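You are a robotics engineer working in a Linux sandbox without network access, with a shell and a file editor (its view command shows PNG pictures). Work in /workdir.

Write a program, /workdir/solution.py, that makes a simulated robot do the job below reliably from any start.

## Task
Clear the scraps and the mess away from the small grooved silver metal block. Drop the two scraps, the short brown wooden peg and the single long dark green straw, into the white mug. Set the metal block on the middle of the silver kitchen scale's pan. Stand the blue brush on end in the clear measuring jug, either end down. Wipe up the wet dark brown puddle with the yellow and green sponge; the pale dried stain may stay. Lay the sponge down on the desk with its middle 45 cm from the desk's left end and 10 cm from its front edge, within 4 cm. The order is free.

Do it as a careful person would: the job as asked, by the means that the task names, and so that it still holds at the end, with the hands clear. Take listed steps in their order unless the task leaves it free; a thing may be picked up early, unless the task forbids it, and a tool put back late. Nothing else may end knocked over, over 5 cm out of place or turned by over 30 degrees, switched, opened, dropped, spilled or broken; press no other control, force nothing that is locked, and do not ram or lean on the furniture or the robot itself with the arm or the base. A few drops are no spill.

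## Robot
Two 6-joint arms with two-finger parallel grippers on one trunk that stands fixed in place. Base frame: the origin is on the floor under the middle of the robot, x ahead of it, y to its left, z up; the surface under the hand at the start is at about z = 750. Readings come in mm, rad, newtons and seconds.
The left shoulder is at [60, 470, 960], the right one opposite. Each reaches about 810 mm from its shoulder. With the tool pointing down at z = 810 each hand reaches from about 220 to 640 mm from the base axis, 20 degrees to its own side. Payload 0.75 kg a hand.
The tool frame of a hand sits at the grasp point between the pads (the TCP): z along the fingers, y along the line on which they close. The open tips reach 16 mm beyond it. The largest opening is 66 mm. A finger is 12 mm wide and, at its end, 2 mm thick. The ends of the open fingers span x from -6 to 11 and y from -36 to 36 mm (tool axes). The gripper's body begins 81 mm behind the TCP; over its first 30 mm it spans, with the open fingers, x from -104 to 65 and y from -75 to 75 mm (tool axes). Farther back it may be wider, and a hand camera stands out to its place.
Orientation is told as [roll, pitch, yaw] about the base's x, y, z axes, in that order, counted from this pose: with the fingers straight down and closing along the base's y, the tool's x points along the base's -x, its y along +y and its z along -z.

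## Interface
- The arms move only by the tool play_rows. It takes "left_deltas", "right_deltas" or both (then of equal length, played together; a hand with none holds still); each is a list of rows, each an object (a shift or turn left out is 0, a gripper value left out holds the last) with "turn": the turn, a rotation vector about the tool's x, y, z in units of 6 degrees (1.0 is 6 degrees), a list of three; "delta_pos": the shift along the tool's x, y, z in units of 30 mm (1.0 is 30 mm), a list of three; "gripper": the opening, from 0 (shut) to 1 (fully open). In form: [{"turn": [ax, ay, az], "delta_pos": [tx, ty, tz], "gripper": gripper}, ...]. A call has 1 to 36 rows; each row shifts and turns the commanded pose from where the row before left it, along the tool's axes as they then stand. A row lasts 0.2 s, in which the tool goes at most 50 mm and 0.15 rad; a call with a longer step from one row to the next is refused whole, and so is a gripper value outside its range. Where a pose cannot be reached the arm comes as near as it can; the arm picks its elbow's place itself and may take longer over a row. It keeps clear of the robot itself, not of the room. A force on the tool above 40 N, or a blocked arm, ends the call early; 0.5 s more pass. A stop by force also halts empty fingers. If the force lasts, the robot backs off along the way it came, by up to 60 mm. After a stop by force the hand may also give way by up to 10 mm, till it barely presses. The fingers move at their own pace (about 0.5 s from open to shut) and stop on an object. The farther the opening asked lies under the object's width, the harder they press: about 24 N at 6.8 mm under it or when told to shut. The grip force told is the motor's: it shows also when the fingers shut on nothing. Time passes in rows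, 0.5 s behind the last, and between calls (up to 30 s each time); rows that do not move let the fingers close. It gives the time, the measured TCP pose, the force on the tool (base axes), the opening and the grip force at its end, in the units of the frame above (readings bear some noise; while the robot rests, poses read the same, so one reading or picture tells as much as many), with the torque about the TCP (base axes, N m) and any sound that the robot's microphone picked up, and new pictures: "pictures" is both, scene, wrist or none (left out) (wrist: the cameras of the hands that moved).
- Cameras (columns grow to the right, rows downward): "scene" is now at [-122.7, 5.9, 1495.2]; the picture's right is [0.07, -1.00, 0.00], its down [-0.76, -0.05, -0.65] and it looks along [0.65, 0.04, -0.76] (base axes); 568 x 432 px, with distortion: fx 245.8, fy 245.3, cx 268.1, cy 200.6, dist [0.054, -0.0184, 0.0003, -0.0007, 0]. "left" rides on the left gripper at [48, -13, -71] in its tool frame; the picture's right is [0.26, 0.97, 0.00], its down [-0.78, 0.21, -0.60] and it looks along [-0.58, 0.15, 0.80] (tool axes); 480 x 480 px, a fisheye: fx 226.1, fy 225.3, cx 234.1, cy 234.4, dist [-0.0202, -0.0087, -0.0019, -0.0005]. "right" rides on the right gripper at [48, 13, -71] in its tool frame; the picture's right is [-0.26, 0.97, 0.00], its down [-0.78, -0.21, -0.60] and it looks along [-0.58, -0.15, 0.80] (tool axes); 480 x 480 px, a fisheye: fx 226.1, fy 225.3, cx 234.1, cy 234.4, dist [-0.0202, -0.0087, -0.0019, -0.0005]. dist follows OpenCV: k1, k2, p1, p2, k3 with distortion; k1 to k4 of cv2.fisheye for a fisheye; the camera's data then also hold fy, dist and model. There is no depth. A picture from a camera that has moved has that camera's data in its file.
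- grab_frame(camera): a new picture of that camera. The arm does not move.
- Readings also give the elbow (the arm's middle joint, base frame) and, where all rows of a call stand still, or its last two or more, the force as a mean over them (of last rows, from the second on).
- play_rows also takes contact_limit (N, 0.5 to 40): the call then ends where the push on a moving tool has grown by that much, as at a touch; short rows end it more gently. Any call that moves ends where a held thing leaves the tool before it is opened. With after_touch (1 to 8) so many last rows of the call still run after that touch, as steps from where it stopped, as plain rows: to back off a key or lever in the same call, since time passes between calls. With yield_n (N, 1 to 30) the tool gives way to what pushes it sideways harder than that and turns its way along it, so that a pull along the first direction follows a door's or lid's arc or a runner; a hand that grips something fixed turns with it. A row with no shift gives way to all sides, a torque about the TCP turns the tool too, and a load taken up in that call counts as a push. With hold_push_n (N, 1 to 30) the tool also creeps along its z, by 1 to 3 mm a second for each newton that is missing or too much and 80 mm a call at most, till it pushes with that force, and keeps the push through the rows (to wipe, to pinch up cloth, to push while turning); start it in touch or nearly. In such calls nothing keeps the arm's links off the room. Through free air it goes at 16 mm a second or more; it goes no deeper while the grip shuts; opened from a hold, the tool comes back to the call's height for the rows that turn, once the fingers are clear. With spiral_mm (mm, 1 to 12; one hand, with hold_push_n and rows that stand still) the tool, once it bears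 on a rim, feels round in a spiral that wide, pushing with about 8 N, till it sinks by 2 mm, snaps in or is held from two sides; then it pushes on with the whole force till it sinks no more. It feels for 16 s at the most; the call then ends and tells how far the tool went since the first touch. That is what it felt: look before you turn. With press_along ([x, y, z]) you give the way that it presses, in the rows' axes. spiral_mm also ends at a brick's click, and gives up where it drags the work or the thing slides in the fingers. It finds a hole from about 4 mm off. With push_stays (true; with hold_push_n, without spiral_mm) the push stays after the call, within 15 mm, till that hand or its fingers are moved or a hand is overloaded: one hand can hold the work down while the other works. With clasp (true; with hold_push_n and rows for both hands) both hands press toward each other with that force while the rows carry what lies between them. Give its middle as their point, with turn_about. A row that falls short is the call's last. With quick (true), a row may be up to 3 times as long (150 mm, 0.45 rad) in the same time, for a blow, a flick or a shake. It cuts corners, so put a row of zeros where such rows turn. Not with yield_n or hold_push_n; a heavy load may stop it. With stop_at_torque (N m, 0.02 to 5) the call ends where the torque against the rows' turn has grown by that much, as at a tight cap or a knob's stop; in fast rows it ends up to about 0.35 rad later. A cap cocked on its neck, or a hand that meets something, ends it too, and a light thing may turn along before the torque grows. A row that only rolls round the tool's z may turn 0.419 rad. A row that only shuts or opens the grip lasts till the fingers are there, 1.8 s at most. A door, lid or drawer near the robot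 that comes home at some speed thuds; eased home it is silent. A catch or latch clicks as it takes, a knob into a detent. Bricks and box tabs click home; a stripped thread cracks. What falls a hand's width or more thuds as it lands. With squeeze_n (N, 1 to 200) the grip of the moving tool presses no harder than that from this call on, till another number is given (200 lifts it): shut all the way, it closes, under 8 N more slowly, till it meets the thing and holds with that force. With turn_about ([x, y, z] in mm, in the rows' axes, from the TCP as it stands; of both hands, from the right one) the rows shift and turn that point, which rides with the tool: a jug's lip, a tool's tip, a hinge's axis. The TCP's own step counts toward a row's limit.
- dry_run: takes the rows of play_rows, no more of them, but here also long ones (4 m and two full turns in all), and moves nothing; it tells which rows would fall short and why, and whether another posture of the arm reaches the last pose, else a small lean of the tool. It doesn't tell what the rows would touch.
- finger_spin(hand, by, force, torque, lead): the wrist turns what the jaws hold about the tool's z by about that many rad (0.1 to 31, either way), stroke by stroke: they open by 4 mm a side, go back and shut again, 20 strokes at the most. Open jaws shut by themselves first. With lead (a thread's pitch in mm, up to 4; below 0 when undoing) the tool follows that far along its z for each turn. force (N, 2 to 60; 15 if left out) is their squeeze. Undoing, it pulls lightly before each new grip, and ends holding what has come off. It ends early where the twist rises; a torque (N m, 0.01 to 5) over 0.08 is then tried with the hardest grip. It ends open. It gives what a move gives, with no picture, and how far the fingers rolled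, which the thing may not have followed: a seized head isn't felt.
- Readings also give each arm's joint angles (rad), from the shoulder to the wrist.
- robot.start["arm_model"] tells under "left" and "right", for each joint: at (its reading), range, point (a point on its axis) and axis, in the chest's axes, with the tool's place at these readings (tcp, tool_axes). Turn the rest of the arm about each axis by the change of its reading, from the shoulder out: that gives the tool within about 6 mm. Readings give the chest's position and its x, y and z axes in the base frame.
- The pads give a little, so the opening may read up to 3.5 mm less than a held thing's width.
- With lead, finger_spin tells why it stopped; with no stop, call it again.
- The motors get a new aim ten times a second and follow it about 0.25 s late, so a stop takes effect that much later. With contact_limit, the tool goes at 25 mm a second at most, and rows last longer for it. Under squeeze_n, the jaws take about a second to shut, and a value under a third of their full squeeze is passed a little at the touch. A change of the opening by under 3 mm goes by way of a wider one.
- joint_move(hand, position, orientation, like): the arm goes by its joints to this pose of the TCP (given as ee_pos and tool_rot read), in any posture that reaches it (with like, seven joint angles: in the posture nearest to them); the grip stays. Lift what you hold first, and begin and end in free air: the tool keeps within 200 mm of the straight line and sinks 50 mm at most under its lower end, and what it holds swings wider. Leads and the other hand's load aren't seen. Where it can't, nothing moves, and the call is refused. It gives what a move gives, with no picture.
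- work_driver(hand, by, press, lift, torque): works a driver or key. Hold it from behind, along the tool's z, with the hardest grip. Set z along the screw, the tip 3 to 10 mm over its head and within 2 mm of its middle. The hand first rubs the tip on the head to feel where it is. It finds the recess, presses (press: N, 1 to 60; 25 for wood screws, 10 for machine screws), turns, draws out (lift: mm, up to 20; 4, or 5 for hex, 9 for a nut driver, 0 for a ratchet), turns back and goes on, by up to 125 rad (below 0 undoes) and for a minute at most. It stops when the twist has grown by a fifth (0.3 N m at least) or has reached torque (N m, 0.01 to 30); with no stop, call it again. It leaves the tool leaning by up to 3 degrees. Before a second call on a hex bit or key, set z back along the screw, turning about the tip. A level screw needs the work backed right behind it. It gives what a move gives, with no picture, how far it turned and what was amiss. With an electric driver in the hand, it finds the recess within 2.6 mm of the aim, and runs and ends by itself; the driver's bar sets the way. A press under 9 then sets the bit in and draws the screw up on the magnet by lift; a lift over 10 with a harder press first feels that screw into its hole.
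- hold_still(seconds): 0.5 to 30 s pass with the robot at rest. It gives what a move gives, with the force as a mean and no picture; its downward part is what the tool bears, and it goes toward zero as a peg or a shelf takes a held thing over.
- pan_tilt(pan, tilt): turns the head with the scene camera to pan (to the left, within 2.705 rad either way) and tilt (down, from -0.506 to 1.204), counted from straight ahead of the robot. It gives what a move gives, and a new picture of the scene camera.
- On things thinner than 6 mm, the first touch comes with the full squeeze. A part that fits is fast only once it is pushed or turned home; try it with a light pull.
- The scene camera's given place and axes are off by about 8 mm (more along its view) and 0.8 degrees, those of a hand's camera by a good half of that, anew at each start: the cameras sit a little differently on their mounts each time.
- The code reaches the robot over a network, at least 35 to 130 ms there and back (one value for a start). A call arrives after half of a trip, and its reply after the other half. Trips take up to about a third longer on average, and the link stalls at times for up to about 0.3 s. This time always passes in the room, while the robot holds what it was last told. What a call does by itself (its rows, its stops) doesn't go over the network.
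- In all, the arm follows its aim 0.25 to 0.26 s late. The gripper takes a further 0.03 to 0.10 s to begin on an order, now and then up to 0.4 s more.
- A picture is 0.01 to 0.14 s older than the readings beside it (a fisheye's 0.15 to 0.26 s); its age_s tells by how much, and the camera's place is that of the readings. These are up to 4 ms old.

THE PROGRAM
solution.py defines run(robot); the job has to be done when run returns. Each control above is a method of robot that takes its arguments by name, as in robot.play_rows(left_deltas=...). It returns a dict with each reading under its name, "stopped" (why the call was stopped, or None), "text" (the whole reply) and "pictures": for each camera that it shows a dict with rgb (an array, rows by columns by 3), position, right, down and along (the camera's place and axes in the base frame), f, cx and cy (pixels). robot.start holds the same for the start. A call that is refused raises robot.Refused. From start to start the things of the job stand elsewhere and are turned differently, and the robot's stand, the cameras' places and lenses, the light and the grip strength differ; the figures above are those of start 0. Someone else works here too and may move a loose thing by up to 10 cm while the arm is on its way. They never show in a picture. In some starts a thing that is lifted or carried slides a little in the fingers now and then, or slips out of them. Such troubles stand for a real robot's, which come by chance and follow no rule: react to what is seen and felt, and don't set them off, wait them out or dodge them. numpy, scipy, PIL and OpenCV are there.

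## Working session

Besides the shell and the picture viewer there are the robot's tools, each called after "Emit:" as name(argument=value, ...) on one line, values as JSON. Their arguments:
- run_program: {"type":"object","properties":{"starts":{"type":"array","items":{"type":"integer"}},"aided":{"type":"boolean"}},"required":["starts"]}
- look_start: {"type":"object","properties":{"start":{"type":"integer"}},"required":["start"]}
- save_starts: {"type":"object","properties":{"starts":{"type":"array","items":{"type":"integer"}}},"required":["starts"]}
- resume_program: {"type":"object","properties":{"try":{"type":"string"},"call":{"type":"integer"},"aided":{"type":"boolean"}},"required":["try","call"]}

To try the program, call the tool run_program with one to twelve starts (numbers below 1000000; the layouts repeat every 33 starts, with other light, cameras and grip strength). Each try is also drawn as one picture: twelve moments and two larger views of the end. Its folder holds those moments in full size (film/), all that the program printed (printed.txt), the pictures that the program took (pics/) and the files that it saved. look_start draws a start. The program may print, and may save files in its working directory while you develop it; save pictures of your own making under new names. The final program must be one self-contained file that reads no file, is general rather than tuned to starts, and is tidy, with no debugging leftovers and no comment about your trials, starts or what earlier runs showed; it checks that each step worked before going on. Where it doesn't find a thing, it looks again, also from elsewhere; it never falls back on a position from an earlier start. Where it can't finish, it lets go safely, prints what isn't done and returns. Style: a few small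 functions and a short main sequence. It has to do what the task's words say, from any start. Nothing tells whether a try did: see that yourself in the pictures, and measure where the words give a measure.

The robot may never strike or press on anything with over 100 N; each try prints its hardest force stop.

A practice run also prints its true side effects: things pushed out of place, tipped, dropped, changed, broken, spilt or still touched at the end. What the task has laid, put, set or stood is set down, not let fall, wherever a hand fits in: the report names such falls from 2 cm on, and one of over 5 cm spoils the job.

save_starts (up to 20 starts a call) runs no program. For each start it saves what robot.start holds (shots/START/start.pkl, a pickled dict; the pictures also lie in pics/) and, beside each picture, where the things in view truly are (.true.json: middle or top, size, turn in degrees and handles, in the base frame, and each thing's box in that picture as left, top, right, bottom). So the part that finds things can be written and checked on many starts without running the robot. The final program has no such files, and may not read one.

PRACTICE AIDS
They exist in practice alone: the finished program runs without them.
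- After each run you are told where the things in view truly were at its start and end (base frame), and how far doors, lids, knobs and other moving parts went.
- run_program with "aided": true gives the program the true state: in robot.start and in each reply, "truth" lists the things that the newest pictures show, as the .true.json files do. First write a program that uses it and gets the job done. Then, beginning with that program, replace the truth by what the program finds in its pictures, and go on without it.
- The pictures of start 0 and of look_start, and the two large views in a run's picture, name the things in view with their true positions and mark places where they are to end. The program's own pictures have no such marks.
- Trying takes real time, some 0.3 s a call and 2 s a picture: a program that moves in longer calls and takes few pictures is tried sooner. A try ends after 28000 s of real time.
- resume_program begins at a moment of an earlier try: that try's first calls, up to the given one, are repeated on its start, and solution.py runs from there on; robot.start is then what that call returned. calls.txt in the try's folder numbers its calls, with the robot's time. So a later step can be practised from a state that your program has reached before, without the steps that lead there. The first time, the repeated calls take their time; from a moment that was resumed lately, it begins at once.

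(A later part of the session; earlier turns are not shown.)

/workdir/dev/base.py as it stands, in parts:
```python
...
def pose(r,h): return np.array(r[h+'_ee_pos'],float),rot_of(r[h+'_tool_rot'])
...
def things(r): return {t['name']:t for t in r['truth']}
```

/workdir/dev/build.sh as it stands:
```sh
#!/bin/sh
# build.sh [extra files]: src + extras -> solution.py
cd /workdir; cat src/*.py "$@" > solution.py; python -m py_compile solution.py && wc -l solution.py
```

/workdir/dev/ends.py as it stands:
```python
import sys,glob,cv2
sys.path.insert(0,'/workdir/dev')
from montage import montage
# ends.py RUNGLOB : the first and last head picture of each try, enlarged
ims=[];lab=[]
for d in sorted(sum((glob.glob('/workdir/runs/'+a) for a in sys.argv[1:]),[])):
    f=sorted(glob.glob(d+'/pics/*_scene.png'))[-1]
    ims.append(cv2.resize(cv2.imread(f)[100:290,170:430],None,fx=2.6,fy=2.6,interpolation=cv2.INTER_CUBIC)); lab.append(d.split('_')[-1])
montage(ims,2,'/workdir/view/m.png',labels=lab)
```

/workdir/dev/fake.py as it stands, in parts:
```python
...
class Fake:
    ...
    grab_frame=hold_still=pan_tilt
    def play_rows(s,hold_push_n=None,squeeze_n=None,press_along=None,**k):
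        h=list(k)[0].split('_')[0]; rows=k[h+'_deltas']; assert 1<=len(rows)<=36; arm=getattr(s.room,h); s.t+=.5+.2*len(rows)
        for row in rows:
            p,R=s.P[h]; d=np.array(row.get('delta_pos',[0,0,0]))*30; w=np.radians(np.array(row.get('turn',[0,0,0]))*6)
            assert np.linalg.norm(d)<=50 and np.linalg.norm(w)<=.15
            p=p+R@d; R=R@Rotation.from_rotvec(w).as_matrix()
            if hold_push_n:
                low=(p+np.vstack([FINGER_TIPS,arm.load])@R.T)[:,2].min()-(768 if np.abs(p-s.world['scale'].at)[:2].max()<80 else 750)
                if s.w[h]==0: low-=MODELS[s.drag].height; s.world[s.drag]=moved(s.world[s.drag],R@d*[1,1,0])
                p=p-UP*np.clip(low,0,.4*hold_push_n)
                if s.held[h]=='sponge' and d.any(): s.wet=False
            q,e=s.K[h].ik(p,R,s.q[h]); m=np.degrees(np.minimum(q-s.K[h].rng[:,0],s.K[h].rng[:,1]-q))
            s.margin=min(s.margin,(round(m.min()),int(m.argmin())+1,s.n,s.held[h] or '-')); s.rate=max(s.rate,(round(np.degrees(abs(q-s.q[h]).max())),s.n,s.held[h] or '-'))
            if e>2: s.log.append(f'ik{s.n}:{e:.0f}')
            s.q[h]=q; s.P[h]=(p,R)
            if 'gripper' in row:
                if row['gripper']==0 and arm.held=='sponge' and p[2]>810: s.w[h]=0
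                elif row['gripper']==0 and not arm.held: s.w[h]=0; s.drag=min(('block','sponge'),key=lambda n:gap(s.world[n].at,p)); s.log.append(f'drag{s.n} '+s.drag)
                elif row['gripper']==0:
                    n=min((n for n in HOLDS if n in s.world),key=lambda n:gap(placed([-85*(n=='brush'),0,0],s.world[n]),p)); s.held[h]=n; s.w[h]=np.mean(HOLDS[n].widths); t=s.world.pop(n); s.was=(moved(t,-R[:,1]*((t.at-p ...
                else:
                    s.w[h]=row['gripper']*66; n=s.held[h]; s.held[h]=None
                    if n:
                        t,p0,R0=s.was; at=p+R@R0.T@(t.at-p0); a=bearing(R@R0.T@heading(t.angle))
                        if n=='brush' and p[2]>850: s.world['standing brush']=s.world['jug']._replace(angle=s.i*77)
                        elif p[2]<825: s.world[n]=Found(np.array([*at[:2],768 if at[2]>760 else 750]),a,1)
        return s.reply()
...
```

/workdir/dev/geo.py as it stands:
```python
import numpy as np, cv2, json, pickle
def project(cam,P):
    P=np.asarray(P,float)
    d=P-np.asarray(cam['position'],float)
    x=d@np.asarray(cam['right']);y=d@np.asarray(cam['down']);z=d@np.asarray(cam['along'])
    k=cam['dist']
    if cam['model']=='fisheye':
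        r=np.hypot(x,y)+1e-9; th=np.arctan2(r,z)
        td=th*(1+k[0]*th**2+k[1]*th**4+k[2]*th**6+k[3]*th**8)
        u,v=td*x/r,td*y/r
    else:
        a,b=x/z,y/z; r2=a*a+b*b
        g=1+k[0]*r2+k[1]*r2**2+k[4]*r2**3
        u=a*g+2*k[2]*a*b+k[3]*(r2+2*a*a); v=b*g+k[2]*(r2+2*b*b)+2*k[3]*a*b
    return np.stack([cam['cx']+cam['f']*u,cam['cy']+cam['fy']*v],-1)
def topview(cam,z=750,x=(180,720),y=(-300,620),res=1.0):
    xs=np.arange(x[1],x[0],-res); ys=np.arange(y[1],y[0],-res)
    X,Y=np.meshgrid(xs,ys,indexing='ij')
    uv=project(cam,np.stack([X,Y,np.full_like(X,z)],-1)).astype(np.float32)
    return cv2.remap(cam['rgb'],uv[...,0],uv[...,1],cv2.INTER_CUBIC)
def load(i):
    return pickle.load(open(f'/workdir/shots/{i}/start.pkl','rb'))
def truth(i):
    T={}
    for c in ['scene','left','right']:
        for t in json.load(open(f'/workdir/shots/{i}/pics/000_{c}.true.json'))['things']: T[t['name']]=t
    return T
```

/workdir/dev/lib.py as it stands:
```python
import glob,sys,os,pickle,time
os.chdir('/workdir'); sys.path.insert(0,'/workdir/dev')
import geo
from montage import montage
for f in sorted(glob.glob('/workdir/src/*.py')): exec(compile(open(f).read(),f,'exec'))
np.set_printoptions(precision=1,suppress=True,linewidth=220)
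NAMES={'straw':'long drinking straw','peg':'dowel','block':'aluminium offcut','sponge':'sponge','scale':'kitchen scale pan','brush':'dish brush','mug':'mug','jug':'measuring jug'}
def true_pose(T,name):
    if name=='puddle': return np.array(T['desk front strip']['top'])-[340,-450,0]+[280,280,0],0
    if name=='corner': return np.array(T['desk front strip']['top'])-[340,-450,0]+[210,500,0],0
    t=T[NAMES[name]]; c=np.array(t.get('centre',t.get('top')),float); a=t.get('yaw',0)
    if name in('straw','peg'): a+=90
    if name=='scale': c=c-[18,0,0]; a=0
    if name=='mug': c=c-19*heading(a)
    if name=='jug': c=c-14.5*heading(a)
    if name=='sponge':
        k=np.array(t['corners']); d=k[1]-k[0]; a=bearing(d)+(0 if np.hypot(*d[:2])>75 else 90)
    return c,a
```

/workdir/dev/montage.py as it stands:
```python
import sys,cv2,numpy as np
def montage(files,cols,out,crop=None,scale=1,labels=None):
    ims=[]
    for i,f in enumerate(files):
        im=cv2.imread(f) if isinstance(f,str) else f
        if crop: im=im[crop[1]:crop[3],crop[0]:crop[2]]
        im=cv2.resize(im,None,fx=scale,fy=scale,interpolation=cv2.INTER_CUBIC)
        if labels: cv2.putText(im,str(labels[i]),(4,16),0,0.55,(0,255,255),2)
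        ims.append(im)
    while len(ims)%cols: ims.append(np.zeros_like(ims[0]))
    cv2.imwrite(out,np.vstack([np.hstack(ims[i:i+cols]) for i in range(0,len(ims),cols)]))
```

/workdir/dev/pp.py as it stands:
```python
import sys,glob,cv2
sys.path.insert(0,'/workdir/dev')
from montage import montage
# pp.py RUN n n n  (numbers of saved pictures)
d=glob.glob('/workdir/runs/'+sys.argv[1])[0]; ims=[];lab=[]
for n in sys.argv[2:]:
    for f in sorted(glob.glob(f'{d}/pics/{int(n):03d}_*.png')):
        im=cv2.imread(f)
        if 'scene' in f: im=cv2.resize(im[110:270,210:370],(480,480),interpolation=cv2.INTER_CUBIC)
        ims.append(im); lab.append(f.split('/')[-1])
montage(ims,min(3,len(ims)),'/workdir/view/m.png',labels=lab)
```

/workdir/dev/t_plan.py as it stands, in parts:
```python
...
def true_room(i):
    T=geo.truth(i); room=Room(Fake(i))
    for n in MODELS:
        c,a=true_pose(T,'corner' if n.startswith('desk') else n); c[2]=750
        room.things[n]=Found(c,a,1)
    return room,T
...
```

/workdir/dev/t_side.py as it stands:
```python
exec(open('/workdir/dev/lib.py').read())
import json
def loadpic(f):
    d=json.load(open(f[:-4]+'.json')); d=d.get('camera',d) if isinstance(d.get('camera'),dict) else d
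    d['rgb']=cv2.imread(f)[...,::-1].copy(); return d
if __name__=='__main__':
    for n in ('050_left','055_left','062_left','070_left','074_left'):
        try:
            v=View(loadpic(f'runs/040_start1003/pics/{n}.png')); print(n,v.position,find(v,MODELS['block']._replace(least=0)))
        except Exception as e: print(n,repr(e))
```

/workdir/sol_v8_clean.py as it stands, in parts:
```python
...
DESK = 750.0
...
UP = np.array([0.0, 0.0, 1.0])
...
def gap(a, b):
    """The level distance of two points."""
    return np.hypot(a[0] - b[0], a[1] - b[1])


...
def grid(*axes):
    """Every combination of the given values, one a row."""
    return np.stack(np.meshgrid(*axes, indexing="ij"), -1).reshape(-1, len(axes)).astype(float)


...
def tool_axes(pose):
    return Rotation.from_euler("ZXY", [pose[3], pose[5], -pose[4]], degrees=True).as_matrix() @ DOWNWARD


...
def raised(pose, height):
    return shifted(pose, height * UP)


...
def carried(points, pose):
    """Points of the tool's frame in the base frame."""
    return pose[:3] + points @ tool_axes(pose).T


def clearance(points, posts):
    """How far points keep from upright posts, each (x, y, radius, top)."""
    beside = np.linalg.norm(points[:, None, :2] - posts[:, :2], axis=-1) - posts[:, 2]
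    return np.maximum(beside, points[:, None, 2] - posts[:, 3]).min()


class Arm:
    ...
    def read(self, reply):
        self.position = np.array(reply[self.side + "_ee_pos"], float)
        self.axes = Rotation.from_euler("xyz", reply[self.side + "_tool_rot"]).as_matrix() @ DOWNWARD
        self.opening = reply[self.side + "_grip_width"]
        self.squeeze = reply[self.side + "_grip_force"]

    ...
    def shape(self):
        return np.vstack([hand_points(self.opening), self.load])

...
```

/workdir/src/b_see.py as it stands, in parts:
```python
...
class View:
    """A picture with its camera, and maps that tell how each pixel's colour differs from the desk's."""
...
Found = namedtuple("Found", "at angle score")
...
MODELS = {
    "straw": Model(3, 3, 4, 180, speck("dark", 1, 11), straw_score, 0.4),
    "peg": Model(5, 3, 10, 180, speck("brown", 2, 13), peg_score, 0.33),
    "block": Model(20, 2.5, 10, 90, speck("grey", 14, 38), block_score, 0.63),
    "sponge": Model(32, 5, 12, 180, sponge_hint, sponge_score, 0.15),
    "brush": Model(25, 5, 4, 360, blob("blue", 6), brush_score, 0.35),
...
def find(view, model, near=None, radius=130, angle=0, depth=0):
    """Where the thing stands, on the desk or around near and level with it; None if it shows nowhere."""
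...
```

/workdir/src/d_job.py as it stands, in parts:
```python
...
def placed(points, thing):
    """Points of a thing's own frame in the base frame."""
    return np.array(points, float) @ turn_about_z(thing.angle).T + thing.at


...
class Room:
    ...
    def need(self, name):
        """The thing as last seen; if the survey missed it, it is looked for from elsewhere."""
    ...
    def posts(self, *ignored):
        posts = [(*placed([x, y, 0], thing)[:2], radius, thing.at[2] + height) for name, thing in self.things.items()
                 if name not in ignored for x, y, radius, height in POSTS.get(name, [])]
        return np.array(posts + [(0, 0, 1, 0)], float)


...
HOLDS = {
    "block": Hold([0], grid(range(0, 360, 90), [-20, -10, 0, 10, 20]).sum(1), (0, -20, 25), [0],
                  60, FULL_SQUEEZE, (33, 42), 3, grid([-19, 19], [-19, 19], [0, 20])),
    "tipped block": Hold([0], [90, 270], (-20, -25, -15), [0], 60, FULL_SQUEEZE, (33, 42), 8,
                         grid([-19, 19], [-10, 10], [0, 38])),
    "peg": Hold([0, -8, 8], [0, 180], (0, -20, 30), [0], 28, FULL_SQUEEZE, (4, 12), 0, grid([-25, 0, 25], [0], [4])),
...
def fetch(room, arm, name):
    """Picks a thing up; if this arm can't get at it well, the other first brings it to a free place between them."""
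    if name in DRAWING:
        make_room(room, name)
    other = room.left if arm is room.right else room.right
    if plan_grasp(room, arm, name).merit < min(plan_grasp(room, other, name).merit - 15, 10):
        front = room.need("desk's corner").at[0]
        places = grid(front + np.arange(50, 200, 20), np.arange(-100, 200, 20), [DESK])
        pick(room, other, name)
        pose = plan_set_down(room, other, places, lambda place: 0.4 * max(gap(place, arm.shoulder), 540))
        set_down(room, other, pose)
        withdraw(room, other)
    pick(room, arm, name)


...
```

View /workdir/view/m.png

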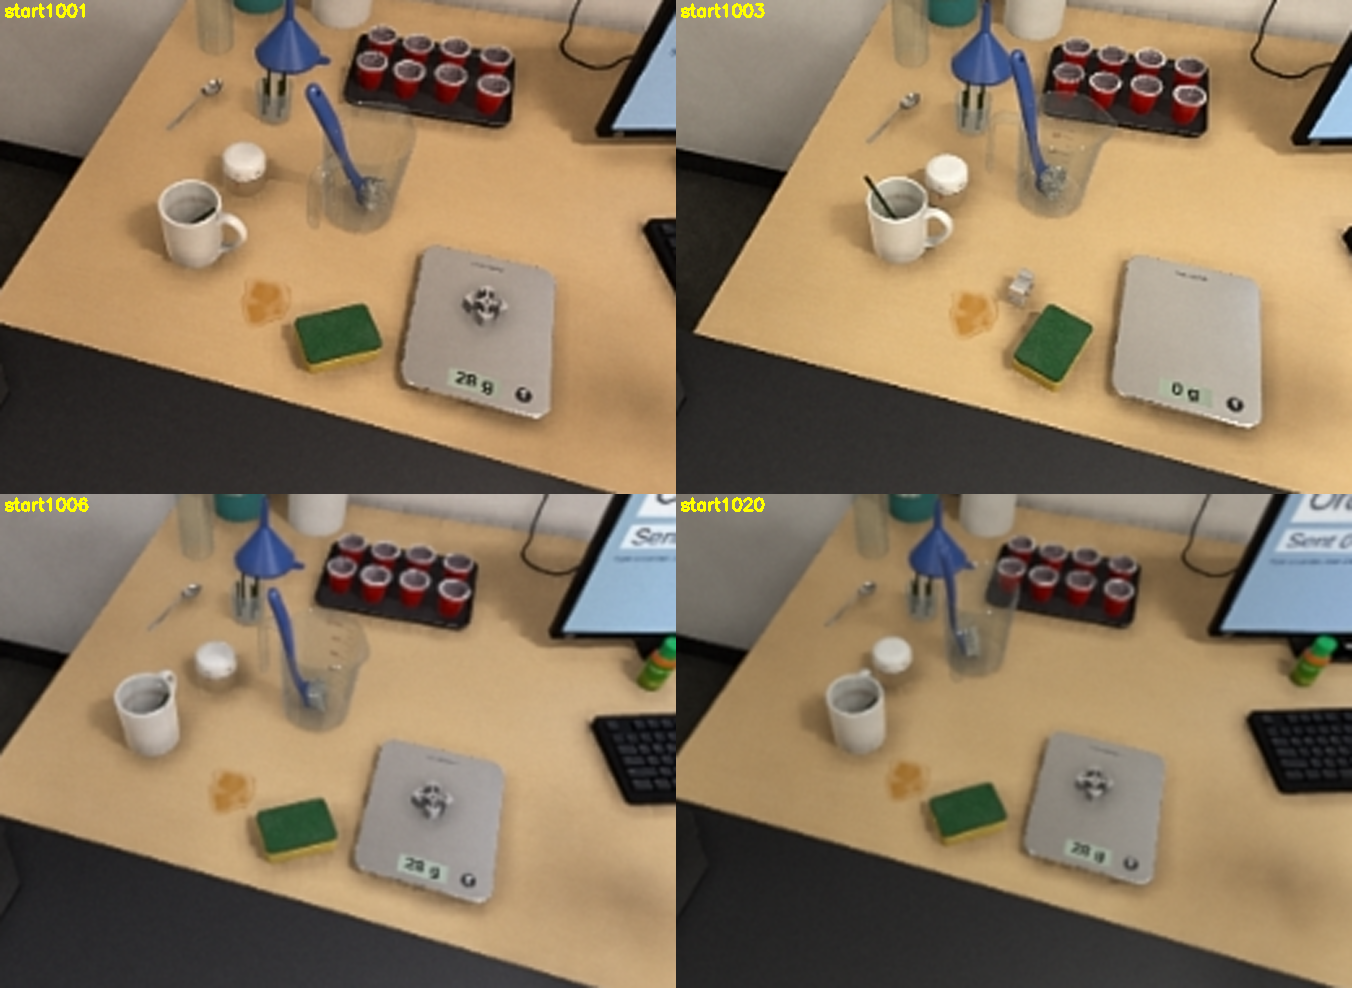

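View /workdir/runs/040_start1020/film.png

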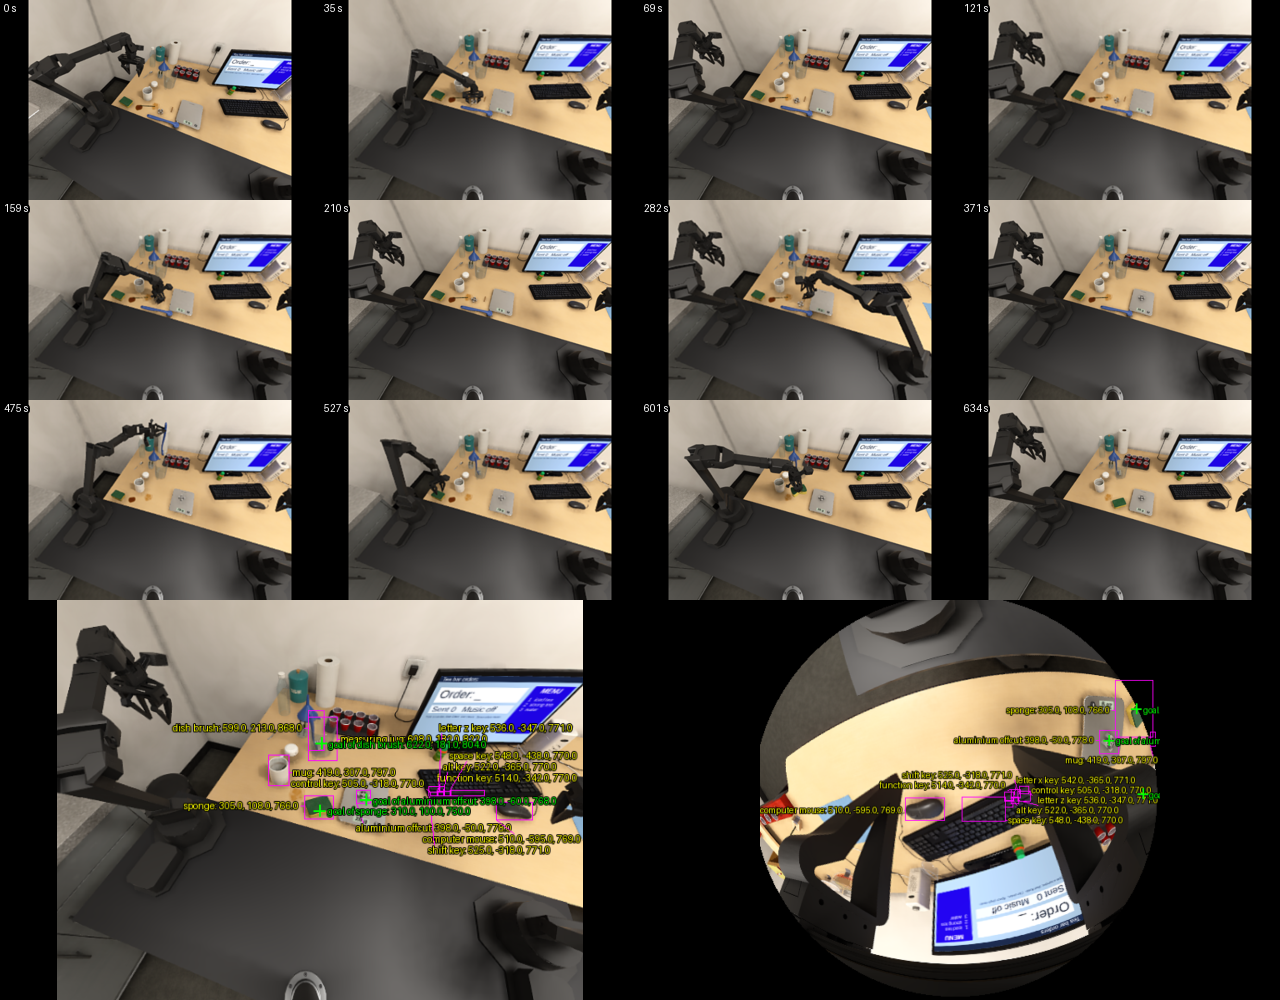

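```bash
cd /workdir && cat > dev/t_1020.py <<'E'
exec(open('/workdir/dev/t_side.py').read().split("if __name__")[0])
from t_plan import true_room
import lib
G=lib.__dict__
fs=sorted(glob.glob('runs/040_start1020/pics/*scene.png'))[1:9]
room=true_room(30)[0]
for f in fs:
    v=View(loadpic(f)); room.things={n:t for n,m in MODELS.items() if (t:=find(v,m))}
    b=room.things.get('block')
    if b: print(f[-14:],b.at,round(b.angle),round(float(b.score),2),'peg',room.things['peg'].at[:2],'corner',room.things["desk's corner"].at[:2],[ (a.side,round(p.merit),np.array(p.detail)) for a in (room.left,room.right) for p in [G['plan_grasp'](room,a,'block')]])
E
python dev/t_1020.py; ls runs/040_start1020/pics/*right.png | head; python dev/pp.py 040_start1020 $(ls runs/040_start1020/pics/*right.png | xargs -n1 basename | cut -c1-3 | sed -n 2,7p)
```

```text
runs/040_start1020/pics/000_right.png
runs/040_start1020/pics/133_right.png
runs/040_start1020/pics/136_right.png
runs/040_start1020/pics/139_right.png
runs/040_start1020/pics/186_right.png
runs/040_start1020/pics/189_right.pngTraceback (most recent call last):
  File "/workdir/dev/t_1020.py", line 10, in <module>
    if b: print(f[-14:],b.at,round(b.angle),round(float(b.score),2),'peg',room.things['peg'].at[:2],'corner',room.things["desk's corner"].at[:2],[ (a.side,round(p.merit),np.array(p.detail)) for a in (room.left,room.right) for p in [G['plan_grasp'](room,a,'block')]])
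                                                                                                                                                           ~~~~~^^^^^^^^^
OverflowError: cannot convert float infinity to integer
```

View /workdir/view/m.png

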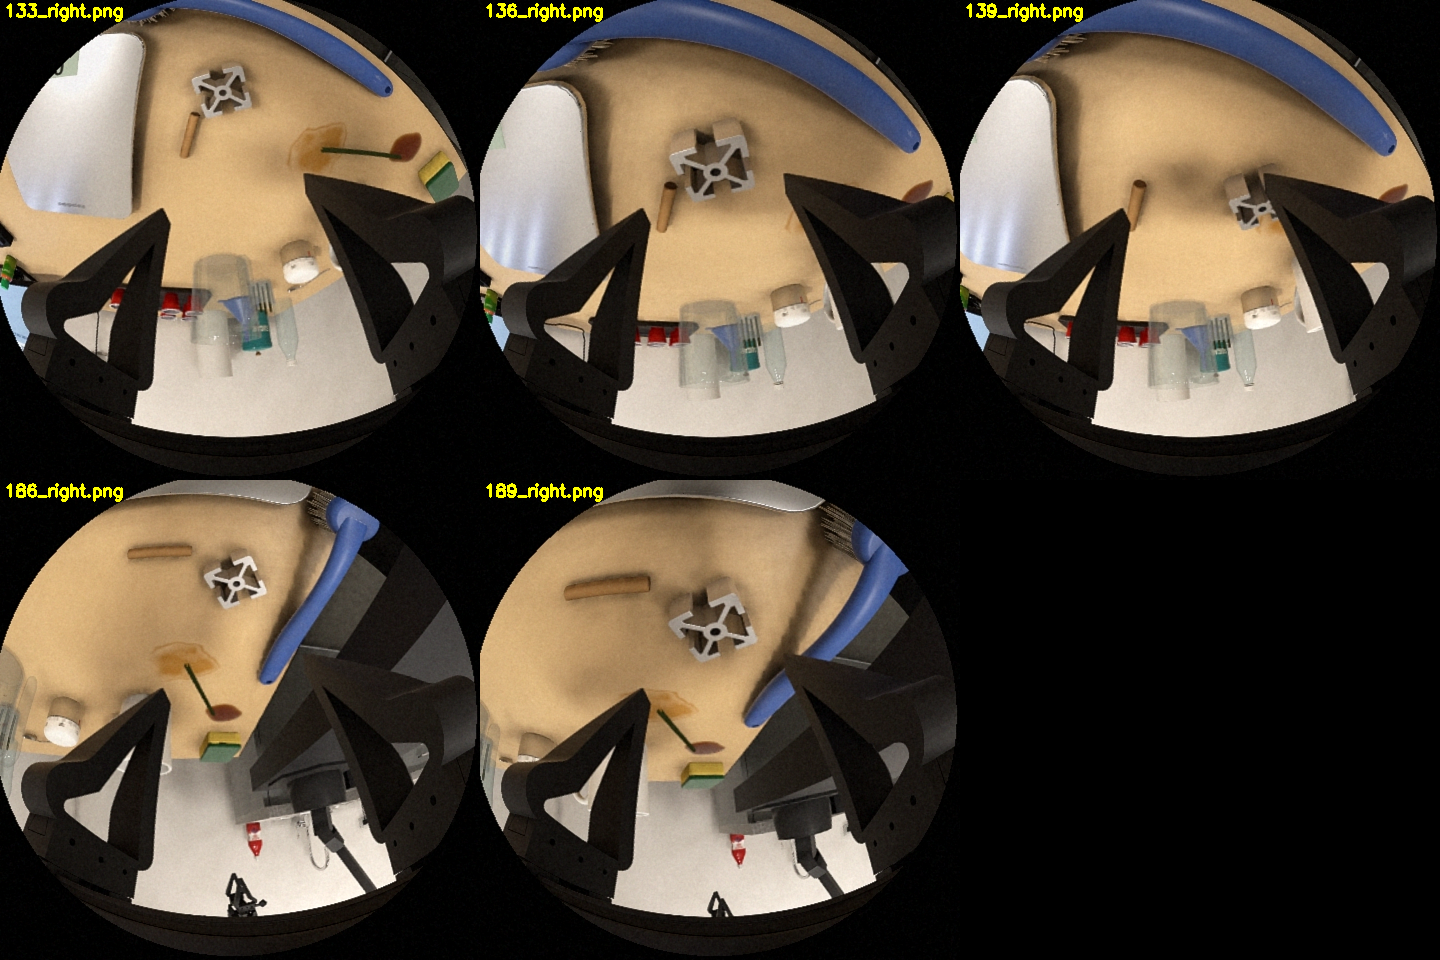

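```bash
cd /workdir && sed -i 's/round(p.merit)/np.round(p.merit)/' dev/t_1020.py && python dev/t_1020.py
```

```text
/003_scene.png [318.3 154.9 750. ] 19 0.73 peg [375.5  80.3] corner [227.5 558.3] [('left', np.float64(44.0), array([0., 0., 0., 0.])), ('right', np.float64(-inf), array([  0., -20., -20.,   0.]))]
/046_scene.png [339.2 136.8 750. ] -52 0.77 peg [375.1  79.8] corner [227.5 558.3] [('left', np.float64(47.0), array([ 0.,  0., -5.,  0.])), ('right', np.float64(-inf), array([  0., -20., -20.,   0.]))]
/047_scene.png [339.2 136.8 750. ] -52 0.77 peg [375.2  80.2] corner [227.5 558.3] [('left', np.float64(47.0), array([ 0.,  0., -5.,  0.])), ('right', np.float64(-inf), array([  0., -20., -20.,   0.]))]
/086_scene.png [339.8 137.1 750. ] -49 0.83 peg [375.1  79.7] corner [227.5 558.3] [('left', np.float64(48.0), array([ 0.,  0., -5.,  0.])), ('right', np.float64(-inf), array([  0., -20., -20.,   0.]))]
/087_scene.png [339.9 137.1 750. ] -49 0.84 peg [375.2  80. ] corner [227.5 558.3] [('left', np.float64(48.0), array([ 0.,  0., -5.,  0.])), ('right', np.float64(-inf), array([  0., -20., -20.,   0.]))]
/127_scene.png [320.8  93.3 750. ] 32 0.8 peg [375.1  80.6] corner [227.2 558. ] [('left', np.float64(31.0), array([  0., 270.,   0.,   0.])), ('right', np.float64(7.0), array([ 0.,  0., 20.,  0.]))]
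/143_scene.png [339.1 157.5 750. ] -48 0.76 peg [375.4  80.1] corner [227.5 558.3] [('left', np.float64(45.0), array([  0., 270.,   0.,   0.])), ('right', np.float64(-inf), array([  0., -20., -20.,   0.]))]
/180_scene.png [315.6 100.  750. ] 32 0.78 peg [375.4  79.9] corner [227.5 558.3] [('left', np.float64(31.0), array([  0., 160.,   0.,   0.])), ('right', np.float64(11.0), array([ 0., 80., 25.,  0.]))]
```

```bash
cd /workdir && python - <<'E'
def sub(path, old, new):
    s=open(path).read(); assert s.count(old)==1,(path,old,s.count(old)); open(path,'w').write(s.replace(old,new))
D='src/d_job.py'
sub(D,'''        places = grid(front + np.arange(50, 200, 20), np.arange(-100, 200, 20), [DESK])
''','''        places = grid(front + np.arange(50, 200, 10), np.arange(-100, 200, 20), [DESK])
        places = [place for place in places if gap(place, arm.shoulder) < 640]
''')
E
cat > dev/t_hand.py <<'E'
exec(open('/workdir/dev/lib.py').read())
from t_plan import true_room
import lib
G=lib.__dict__
for i in range(33):
    room=true_room(i)[0]; L,R=room.left,room.right
    if not G['plan_grasp'](room,R,'block').merit<min(G['plan_grasp'](room,L,'block').merit-15,10): continue
    g=G['plan_grasp'](room,L,'block').detail; th=room.things.pop('block'); pose=G['grasp_pose'](th,g)
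    L.picked_at=raised(pose,3); L.load=(placed(HOLDS['block'].body,th)-L.picked_at[:3])@tool_axes(pose); L.opening=37
    front=room.need("desk's corner").at[0]; out=f'{i:2d}'
    for lim,st in ((900,20),(640,10)):
        places=[p for p in grid(front+np.arange(50,200,st),np.arange(-100,200,20),[DESK]) if gap(p,R.shoulder)<lim]
        t=time.time(); p=G['plan_set_down'](room,L,places,lambda place:.4*max(gap(place,R.shoulder),540)); t=time.time()-t
        c=clearance(carried(L.shape(),p),room.posts()); at=carried(L.load.mean(0),p)*[1,1,0]+750*UP
        room.things['block']=Found(at,th.angle+p[3]-pose[3],1); m=G['plan_grasp'](room,R,'block').merit; room.things.pop('block')
        out+=f' | {at[:2].round()} gap {gap(at,R.shoulder):.0f} room {c:.0f} right {m:.0f} t {t:.1f}'
    print(out)
E
python dev/t_hand.py
```

```text
 5 | [300.  80.] gap 600 room 11 right 7 t 1.4 | [300.  80.] gap 600 room 11 right 7 t 1.8
 6 | [320.  80.] gap 608 room 32 right 25 t 1.2 | [320.  80.] gap 608 room 32 right 25 t 1.4
 7 | [300.  80.] gap 600 room 10 right 7 t 1.3 | [300.  80.] gap 600 room 10 right 7 t 1.7
10 | [350.  20.] gap 569 room 10 right 9 t 1.1 | [350.  20.] gap 569 room 10 right 9 t 0.9
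11 | [300.  20.] gap 546 room 11 right 12 t 1.4 | [300.  20.] gap 546 room 11 right 12 t 1.7
14 | [300.  60.] gap 582 room 9 right -0 t 1.4 | [300.  60.] gap 582 room 9 right -0 t 1.9
15 | [350.  60.] gap 604 room 16 right 6 t 1.0 | [360.  80.] gap 626 room 24 right 6 t 0.9
16 | [300.  80.] gap 600 room 16 right 2 t 1.5 | [300.  80.] gap 600 room 16 right 2 t 1.7
19 | [300. 100.] gap 619 room 16 right -3 t 1.3 | [300. 100.] gap 619 room 16 right -3 t 2.1
21 | [300.  80.] gap 600 room 10 right 7 t 1.3 | [300.  80.] gap 600 room 10 right 7 t 1.5
22 | [300. 100.] gap 619 room 16 right -1 t 1.8 | [310. 100.] gap 622 room 20 right 10 t 2.0
23 | [350.  80.] gap 622 room 11 right -3 t 1.6 | [350.  80.] gap 622 room 11 right -3 t 1.6
26 | [300.  80.] gap 600 room 10 right 7 t 1.8 | [300.  80.] gap 600 room 10 right 7 t 2.4
30 | [300.  80.] gap 600 room 10 right 11 t 1.6 | [300.  80.] gap 600 room 10 right 11 t 2.0
31 | [320. 120.] gap 645 room 27 right -0 t 1.7 | [300. 100.] gap 619 room 15 right -3 t 1.9
32 | [300.  20.] gap 546 room 11 right 12 t 2.3 | [300.  20.] gap 546 room 11 right 12 t 2.6
```

```bash
cd /workdir && awk 'length>120{print FILENAME": "FNR": "length": "$0}' src/*.py; python dev/fake.py | cut -c1-150 | awk '{print $1,$3,$NF}' | paste - - - - - -; sh dev/build.sh; cp -r src src_v9; cp solution.py sol_v9_clean.py
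```

```text
src/d_job.py: 339: 121:     """After a thing was missed or lost, looks from close by whether it has come to stand on its edge; gives it if so."""
0 182 done.']	1 185 done.']	2 183 done.']	3 195 done.']	4 183 done.']	5 207 done.']
6 208 done.']	7 208 done.']	8 184 done.']	9 183 done.']	10 208 done.']	11 208 done.']
12 182 done.']	13 181 done.']	14 208 done.']	15 208 done.']	16 208 done.']	17 182 done.']
18 183 done.']	19 220 done.']	20 182 done.']	21 208 done.']	22 218 done.']	23 208 done.']
24 183 done.']	25 180 done.']	26 210 done.']	27 183 done.']	28 181 done.']	29 183 done.']
30 207 done.']	31 208 done.']	32 208 done.']			
1346 solution.py
```

```bash
cd /workdir && sed -i 's/looks from close by whether it has come to stand on its edge; gives it if so/looks from close by whether it now stands on its edge; gives it if so/' src/d_job.py && sh dev/build.sh && cp src/*.py src_v9/ && cp solution.py sol_v9_clean.py
```

```text
1346 solution.py
```

Emit:
run_program(starts=[1014,1015,1016,1017,1018])

```text
start 1014: the program ran to its end; ended at 481 s after 266 calls; force stops 0; side effects: none; picture: runs/047_start1014/film.png
truly, at the start (base frame, mm): dowel middle [364.0, 25.0, 754.0], turned -90.0 degrees; mug middle [460.0, 369.0, 797.0], turned 93.0 degrees; long drinking straw middle [319.0, 218.0, 753.0], turned 20.0 degrees; aluminium offcut middle [367.0, 114.0, 760.0], turned 68.0 degrees; kitchen scale pan top [398.0, -110.0, 768.0], turned -90.0 degrees; dish brush middle [240.0, 60.0, 770.0], turned -90.0 degrees; measuring jug middle [539.0, 98.0, 822.0], turned -167.0 degrees; sponge middle [333.0, 429.0, 766.0]; desk front strip top [340.0, -450.0, 750.0], turned -90.0 degrees; dial middle [540.0, 250.0, 798.0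], turned to 0.0 degrees (shut 0.0, open 355.0); function key middle [514.0, -392.0, 770.0], slid to -0.0 (shut 0.0, open 3.0); alt key middle [522.0, -415.0, 770.0], slid to -0.0 (shut 0.0, open 3.0)
truly, at the end (base frame, mm): mug middle [445.0, 395.0, 797.0], turned 106.0 degrees; long drinking straw middle [446.0, 382.0, 808.0], turned 103.0 degrees; aluminium offcut middle [407.0, -101.0, 778.0], turned -129.0 degrees; kitchen scale pan top [398.0, -110.0, 768.0], turned -90.0 degrees; dish brush middle [537.0, 136.0, 867.0], turned -56.0 degrees; measuring jug middle [539.0, 98.0, 822.0], turned -167.0 degrees; sponge middle [313.0, 49.0, 766.0]; desk front strip top [340.0, -450.0, 750.0], turned -90.0 degrees; control key middle [505.0, -368.0, 770.0], slid to -0.0 (shut 0.0, open 3.0); function key middle [514.0, -392.0, 770.0], slid to -0.0 (shut 0.0, open 3.0); alt key middle [522.0, -415.0, 770.0], slid to -0.0 (shut 0.0, open 3.0); shift key middle [525.0, -368.0, 771.0], slid to -0.0 (shut 0.0, open 3.0); letter z key middle [536.0, -397.0, 771.0], slid to -0.0 (shut 0.0, open 3.0); kitchen scale tare button middle [294.0, -165.0, 769.0], slid to -0.0 (shut 0.0, open 2.0); letter x key middle [542.0, -415.0, 771.0], slid to -0.0 (shut 0.0, open 3.0); letter c key middle [548.0, -433.0, 771.0], slid to -0.0 (shut 0.0, open 3.0)
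truly, parts that move: dial turns from 0 (shut) to 355 (open) degrees: 0 at the start, 0 to 0 on the way, 0 at the end; function key slides from 0 (shut) to 3 (open) mm: -0 at the start, -0 to -0 on the way, -0 at the end; alt key slides from 0 (shut) to 3 (open) mm: -0 at the start, -0 to -0 on the way, -0 at the end; control key slides from 0 (shut) to 3 (open) mm: -0 at the start, -0 to -0 on the way, -0 at the end; shift key slides from 0 (shut) to 3 (open) mm: -0 at the start, -0 to -0 on the way, -0 at the end; letter z key slides from 0 (shut) to 3 (open) mm: -0 at the start, -0 to -0 on the way, -0 at the end; letter x key slides from 0 (shut) to 3 (open) mm: -0 at the start, -0 to -0 on the way, -0 at the end; kitchen scale tare button slides from 0 (shut) to 2 (open) mm: -0 at the start, -0 to -0 on the way, -0 at the end
the left arm was stopped in row 8 (left hand): the held thing left the tool; the commanded pose is now the measured one
All done.

start 1015: the program ran to its end; ended at 517 s after 276 calls; force stops 1, the hardest at 40 N; side effects: none; picture: runs/047_start1015/film.png
truly, at the start (base frame, mm): dowel middle [364.0, 25.0, 754.0], turned -90.0 degrees; mug middle [430.0, 314.0, 797.0], turned 168.0 degrees; long drinking straw middle [319.0, 218.0, 753.0], turned 20.0 degrees; aluminium offcut middle [307.0, 76.0, 760.0], turned 46.0 degrees; kitchen scale pan top [398.0, -110.0, 768.0], turned -90.0 degrees; dish brush middle [240.0, 60.0, 770.0], turned -90.0 degrees; measuring jug middle [522.0, 101.0, 822.0], turned -17.0 degrees; sponge middle [359.0, 453.0, 766.0]; desk front strip top [340.0, -450.0, 750.0], turned -90.0 degrees; function key middle [514.0, -392.0, 770.0], slid to -0.0 (shut 0.0, open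 3.0)
truly, at the end (base frame, mm): mug middle [430.0, 314.0, 797.0], turned 168.0 degrees; long drinking straw middle [455.0, 312.0, 809.0], turned 118.0 degrees; aluminium offcut middle [396.0, -114.0, 778.0], turned 78.0 degrees; kitchen scale pan top [398.0, -110.0, 768.0], turned -90.0 degrees; dish brush middle [499.0, 145.0, 869.0], turned -73.0 degrees; measuring jug middle [522.0, 101.0, 822.0], turned -17.0 degrees; sponge middle [309.0, 54.0, 766.0]; desk front strip top [340.0, -450.0, 750.0], turned -90.0 degrees; control key middle [505.0, -368.0, 770.0], slid to -0.0 (shut 0.0, open 3.0); function key middle [514.0, -392.0, 770.0], slid to -0.0 (shut 0.0, open 3.0); alt key middle [522.0, -415.0, 770.0], slid to -0.0 (shut 0.0, open 3.0); kitchen scale tare button middle [294.0, -165.0, 769.0], slid to -0.0 (shut 0.0, open 2.0); shift key middle [525.0, -368.0, 771.0], slid to -0.0 (shut 0.0, open 3.0); letter z key middle [536.0, -397.0, 771.0], slid to -0.0 (shut 0.0, open 3.0); letter x key middle [542.0, -415.0, 771.0], slid to -0.0 (shut 0.0, open 3.0); letter c key middle [548.0, -433.0, 771.0], slid to -0.0 (shut 0.0, open 3.0)
truly, parts that move: function key slides from 0 (shut) to 3 (open) mm: -0 at the start, -0 to -0 on the way, -0 at the end; control key slides from 0 (shut) to 3 (open) mm: -0 at the start, -0 to -0 on the way, -0 at the end; alt key slides from 0 (shut) to 3 (open) mm: -0 at the start, -0 to -0 on the way, -0 at the end; kitchen scale tare button slides from 0 (shut) to 2 (open) mm: -0 at the start, -0 to -0 on the way, -0 at the end; shift key slides from 0 (shut) to 3 (open) mm: -0 at the start, -0 to -0 on the way, -0 at the end; letter z key slides from 0 (shut) to 3 (open) mm: -0 at the start, -0 to -0 on the way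, -0 at the end; letter x key slides from 0 (shut) to 3 (open) mm: -0 at the start, -0 to -0 on the way, -0 at the end; dial turns from 0 (shut) to 355 (open) degrees: 0 at the start, 0 to 0 on the way, 0 at the end
the right hand's camera does not show the thing where it was
the right hand's camera does not show the thing where it was
the left arm was stopped in row 16 (left hand): the force on the tool passed its limit at 40 N (the readings are from after the stop); the commanded pose is now the measured one
All done.

start 1016: the program ran to its end; ended at 438 s after 238 calls; force stops 0; side effects: none; picture: runs/047_start1016/film.png
truly, at the start (base frame, mm): dowel middle [364.0, 75.0, 754.0], turned -90.0 degrees; mug middle [433.0, 218.0, 797.0], turned -180.0 degrees; long drinking straw middle [319.0, 268.0, 753.0], turned 20.0 degrees; aluminium offcut middle [304.0, 98.0, 760.0], turned 74.0 degrees; kitchen scale pan top [398.0, -60.0, 768.0], turned -90.0 degrees; dish brush middle [240.0, 110.0, 770.0], turned -90.0 degrees; measuring jug middle [601.0, 162.0, 822.0], turned -11.0 degrees; sponge middle [478.0, 464.0, 766.0]; desk front strip top [340.0, -400.0, 750.0], turned -90.0 degrees; dial middle [540.0, 300.0, 798.0], turned to 0.0 degrees (shut 0.0, open 355.0)
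truly, at the end (base frame, mm): mug middle [433.0, 218.0, 797.0], turned -180.0 degrees; long drinking straw middle [453.0, 233.0, 813.0], turned -148.0 degrees; aluminium offcut middle [403.0, -55.0, 778.0], turned 48.0 degrees; kitchen scale pan top [398.0, -60.0, 768.0], turned -90.0 degrees; dish brush middle [593.0, 204.0, 869.0], turned -99.0 degrees; measuring jug middle [601.0, 162.0, 822.0], turned -11.0 degrees; sponge middle [315.0, 103.0, 766.0]; desk front strip top [340.0, -400.0, 750.0], turned -90.0 degrees; alt key middle [522.0, -365.0, 770.0], slid to -0.0 (shut 0.0, open 3.0); function key middle [514.0, -342.0, 770.0], slid to -0.0 (shut 0.0, open 3.0); control key middle [505.0, -318.0, 770.0], slid to -0.0 (shut 0.0, open 3.0); computer mouse middle [510.0, -595.0, 769.0], turned -174.0 degrees; space key middle [548.0, -438.0, 770.0], slid to -0.0 (shut 0.0, open 3.0); letter z key middle [536.0, -347.0, 771.0], slid to -0.0 (shut 0.0, open 3.0); letter x key middle [542.0, -365.0, 771.0], slid to -0.0 (shut 0.0, open 3.0); letter c key middle [548.0, -383.0, 771.0], slid to -0.0 (shut 0.0, open 3.0)
truly, parts that move: dial turns from 0 (shut) to 355 (open) degrees: 0 at the start, 0 to 0 on the way, 0 at the end; alt key slides from 0 (shut) to 3 (open) mm: -0 at the start, -0 to -0 on the way, -0 at the end; function key slides from 0 (shut) to 3 (open) mm: -0 at the start, -0 to -0 on the way, -0 at the end; control key slides from 0 (shut) to 3 (open) mm: -0 at the start, -0 to -0 on the way, -0 at the end; space key slides from 0 (shut) to 3 (open) mm: -0 at the start, -0 to -0 on the way, -0 at the end; letter z key slides from 0 (shut) to 3 (open) mm: -0 at the start, -0 to -0 on the way, -0 at the end; letter x key slides from 0 (shut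) to 3 (open) mm: -0 at the start, -0 to -0 on the way, -0 at the end; kitchen scale tare button slides from 0 (shut) to 2 (open) mm: -0 at the start, -0 to -0 on the way, -0 at the end
All done.

start 1017: the program ran to its end; ended at 404 s after 219 calls; force stops 0; side effects: none; picture: runs/047_start1017/film.png
truly, at the start (base frame, mm): dowel middle [364.0, -25.0, 754.0], turned -90.0 degrees; mug middle [440.0, 271.0, 797.0], turned -72.0 degrees; long drinking straw middle [319.0, 168.0, 753.0], turned 20.0 degrees; aluminium offcut middle [305.0, -33.0, 760.0], turned 5.0 degrees; kitchen scale pan top [398.0, -160.0, 768.0], turned -90.0 degrees; dish brush middle [240.0, 10.0, 770.0], turned -90.0 degrees; measuring jug middle [548.0, 37.0, 822.0], turned 10.0 degrees; sponge middle [505.0, 396.0, 766.0]; desk front strip top [340.0, -500.0, 750.0], turned -90.0 degrees; dial middle [540.0, 200.0, 798.0], turned to 0.0 degrees (shut 0.0, open 355.0); kitchen scale middle [380.0, -160.0, 759.0], turned -90.0 degrees; kitchen scale tare button middle [294.0, -215.0, 769.0], slid to -0.0 (shut 0.0, open 2.0); kitchen timer middle [540.0, 200.0, 767.0], turned -90.0 degrees
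truly, at the end (base frame, mm): mug middle [440.0, 271.0, 797.0], turned -72.0 degrees; long drinking straw middle [433.0, 269.0, 814.0], turned 62.0 degrees; aluminium offcut middle [405.0, -149.0, 778.0], turned -45.0 degrees; kitchen scale pan top [398.0, -160.0, 768.0], turned -90.0 degrees; dish brush middle [525.0, 76.0, 870.0], turned -72.0 degrees; measuring jug middle [548.0, 37.0, 822.0], turned 10.0 degrees; sponge middle [298.0, 20.0, 766.0]; desk front strip top [340.0, -500.0, 750.0], turned -90.0 degrees; kitchen scale tare button middle [294.0, -215.0, 769.0], slid to -0.0 (shut 0.0, open 2.0); control key middle [505.0, -418.0, 770.0], slid to -0.0 (shut 0.0, open 3.0); function key middle [514.0, -442.0, 770.0], slid to -0.0 (shut 0.0, open 3.0); alt key middle [522.0, -465.0, 770.0], slid to -0.0 (shut 0.0, open 3.0); shift key middle [525.0, -418.0, 771.0], slid to -0.0 (shut 0.0, open 3.0); letter z key middle [536.0, -447.0, 771.0], slid to -0.0 (shut 0.0, open 3.0); letter x key middle [542.0, -465.0, 771.0], slid to -0.0 (shut 0.0, open 3.0); caps lock key middle [542.0, -408.0, 772.0], slid to -0.0 (shut 0.0, open 3.0)
truly, parts that move: dial turns from 0 (shut) to 355 (open) degrees: 0 at the start, 0 to 0 on the way, 0 at the end; kitchen scale tare button slides from 0 (shut) to 2 (open) mm: -0 at the start, -0 to -0 on the way, -0 at the end; control key slides from 0 (shut) to 3 (open) mm: -0 at the start, -0 to -0 on the way, -0 at the end; function key slides from 0 (shut) to 3 (open) mm: -0 at the start, -0 to -0 on the way, -0 at the end; alt key slides from 0 (shut) to 3 (open) mm: -0 at the start, -0 to -0 on the way, -0 at the end; shift key slides from 0 (shut) to 3 (open) mm: -0 at the start, -0 to -0 on the way, -0 at the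 end; letter z key slides from 0 (shut) to 3 (open) mm: -0 at the start, -0 to -0 on the way, -0 at the end; caps lock key slides from 0 (shut) to 3 (open) mm: -0 at the start, -0 to -0 on the way, -0 at the end
All done.

start 1018: the program ran to its end; ended at 521 s after 284 calls; force stops 0; side effects: sponge was dropped, not set down; sponge was let fall 18 cm into its place; picture: runs/047_start1018/film.png
truly, at the start (base frame, mm): dowel middle [364.0, 25.0, 754.0], turned -90.0 degrees; mug middle [422.0, 255.0, 797.0], turned 4.0 degrees; long drinking straw middle [319.0, 218.0, 753.0], turned 20.0 degrees; aluminium offcut middle [328.0, 67.0, 760.0], turned 9.0 degrees; kitchen scale pan top [398.0, -110.0, 768.0], turned -90.0 degrees; dish brush middle [240.0, 60.0, 770.0], turned -90.0 degrees; measuring jug middle [473.0, 102.0, 822.0], turned -98.0 degrees; sponge middle [486.0, 450.0, 766.0]; desk front strip top [340.0, -450.0, 750.0], turned -90.0 degrees; dial middle [540.0, 250.0, 798.0], turned to 0.0 degrees (shut 0.0, open 355.0); kitchen timer middle [540.0, 250.0, 767.0], turned -90.0 degrees; function key middle [514.0, -392.0, 770.0], slid to -0.0 (shut 0.0, open 3.0)
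truly, at the end (base frame, mm): mug middle [422.0, 255.0, 797.0], turned 4.0 degrees; long drinking straw middle [406.0, 268.0, 812.0], turned 133.0 degrees; aluminium offcut middle [404.0, -102.0, 778.0], turned -30.0 degrees; kitchen scale pan top [398.0, -110.0, 768.0], turned -90.0 degrees; dish brush middle [473.0, 103.0, 869.0], turned -68.0 degrees; measuring jug middle [490.0, 54.0, 822.0], turned -97.0 degrees; sponge middle [311.0, 80.0, 766.0]; desk front strip top [340.0, -450.0, 750.0], turned -90.0 degrees; control key middle [505.0, -368.0, 770.0], slid to -0.0 (shut 0.0, open 3.0); function key middle [514.0, -392.0, 770.0], slid to -0.0 (shut 0.0, open 3.0); alt key middle [522.0, -415.0, 770.0], slid to -0.0 (shut 0.0, open 3.0); kitchen scale tare button middle [294.0, -165.0, 769.0], slid to -0.0 (shut 0.0, open 2.0); shift key middle [525.0, -368.0, 771.0], slid to -0.0 (shut 0.0, open 3.0); letter z key middle [536.0, -397.0, 771.0], slid to -0.0 (shut 0.0, open 3.0); letter x key middle [542.0, -415.0, 771.0], slid to -0.0 (shut 0.0, open 3.0); letter c key middle [548.0, -433.0, 771.0], slid to -0.0 (shut 0.0, open 3.0)
truly, parts that move: dial turns from 0 (shut) to 355 (open) degrees: 0 at the start, 0 to 0 on the way, 0 at the end; function key slides from 0 (shut) to 3 (open) mm: -0 at the start, -0 to -0 on the way, -0 at the end; control key slides from 0 (shut) to 3 (open) mm: -0 at the start, -0 to -0 on the way, -0 at the end; alt key slides from 0 (shut) to 3 (open) mm: -0 at the start, -0 to -0 on the way, -0 at the end; shift key slides from 0 (shut) to 3 (open) mm: -0 at the start, -0 to -0 on the way, -0 at the end; kitchen scale tare button slides from 0 (shut) to 2 (open) mm: -0 at the start, -0 to -0 on the way, -0 at the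 end; space key slides from 0 (shut) to 3 (open) mm: -0 at the start, -0 to -0 on the way, -0 at the end; caps lock key slides from 0 (shut) to 3 (open) mm: -0 at the start, -0 to -0 on the way, -0 at the end
the left arm was stopped in row 10 (left hand): the held thing left the tool; the commanded pose is now the measured one
All done.
```

```bash
cd /workdir; tail -62 runs/047_start1018/calls.txt | paste -s -d'|' | sed 's/play_rows/p/g'; ls runs/047_start1018/pics/*.png | xargs -n1 basename | tail -12 | paste -s; python dev/ends.py '047_*'
```

```text
223 404.2 s p|224 405.6 s p|225 407.4 s p|226 412.8 s p|227 414.4 s p|228 417.2 s p|229 421.6 s p|230 422.7 s pan_tilt|231 429.0 s p|232 434.2 s p|233 435.4 s p|234 435.5 s grab_frame|235 437.2 s p|236 439.2 s p|237 439.3 s grab_frame|238 441.1 s p|239 442.6 s p|240 443.8 s p|241 446.4 s p|242 449.0 s p|243 451.6 s p|244 454.2 s p|245 455.4 s p|246 456.4 s p|247 457.2 s p|248 458.0 s p|249 458.8 s p|250 459.5 s p|251 460.3 s p|252 461.1 s p|253 461.9 s p|254 462.7 s p|255 463.5 s p|256 464.3 s p|257 465.1 s p|258 467.7 s p|259 469.7 s p|260 470.5 s p|261 471.4 s p|262 472.2 s p|263 476.6 s p|264 480.5 s p|265 483.3 s p|266 488.1 s p|267 489.1 s p|268 491.7 s p|269 494.2 s p|270 495.0 s p|271 495.8 s p|272 496.6 s p|273 497.4 s p|274 498.2 s p|275 499.6 s p|276 501.0 s p|277 502.4 s p|278 503.2 s p|279 505.0 s p|280 510.0 s p|281 511.6 s p|282 512.4 s p|283 519.6 s p|284 520.7 s pan_tilt
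162_left.png	179_scene.png	180_left.png	184_scene.png	194_scene.png	199_left.png	202_left.png	246_scene.png	267_scene.png	271_left.png	274_left.png	324_scene.png
```

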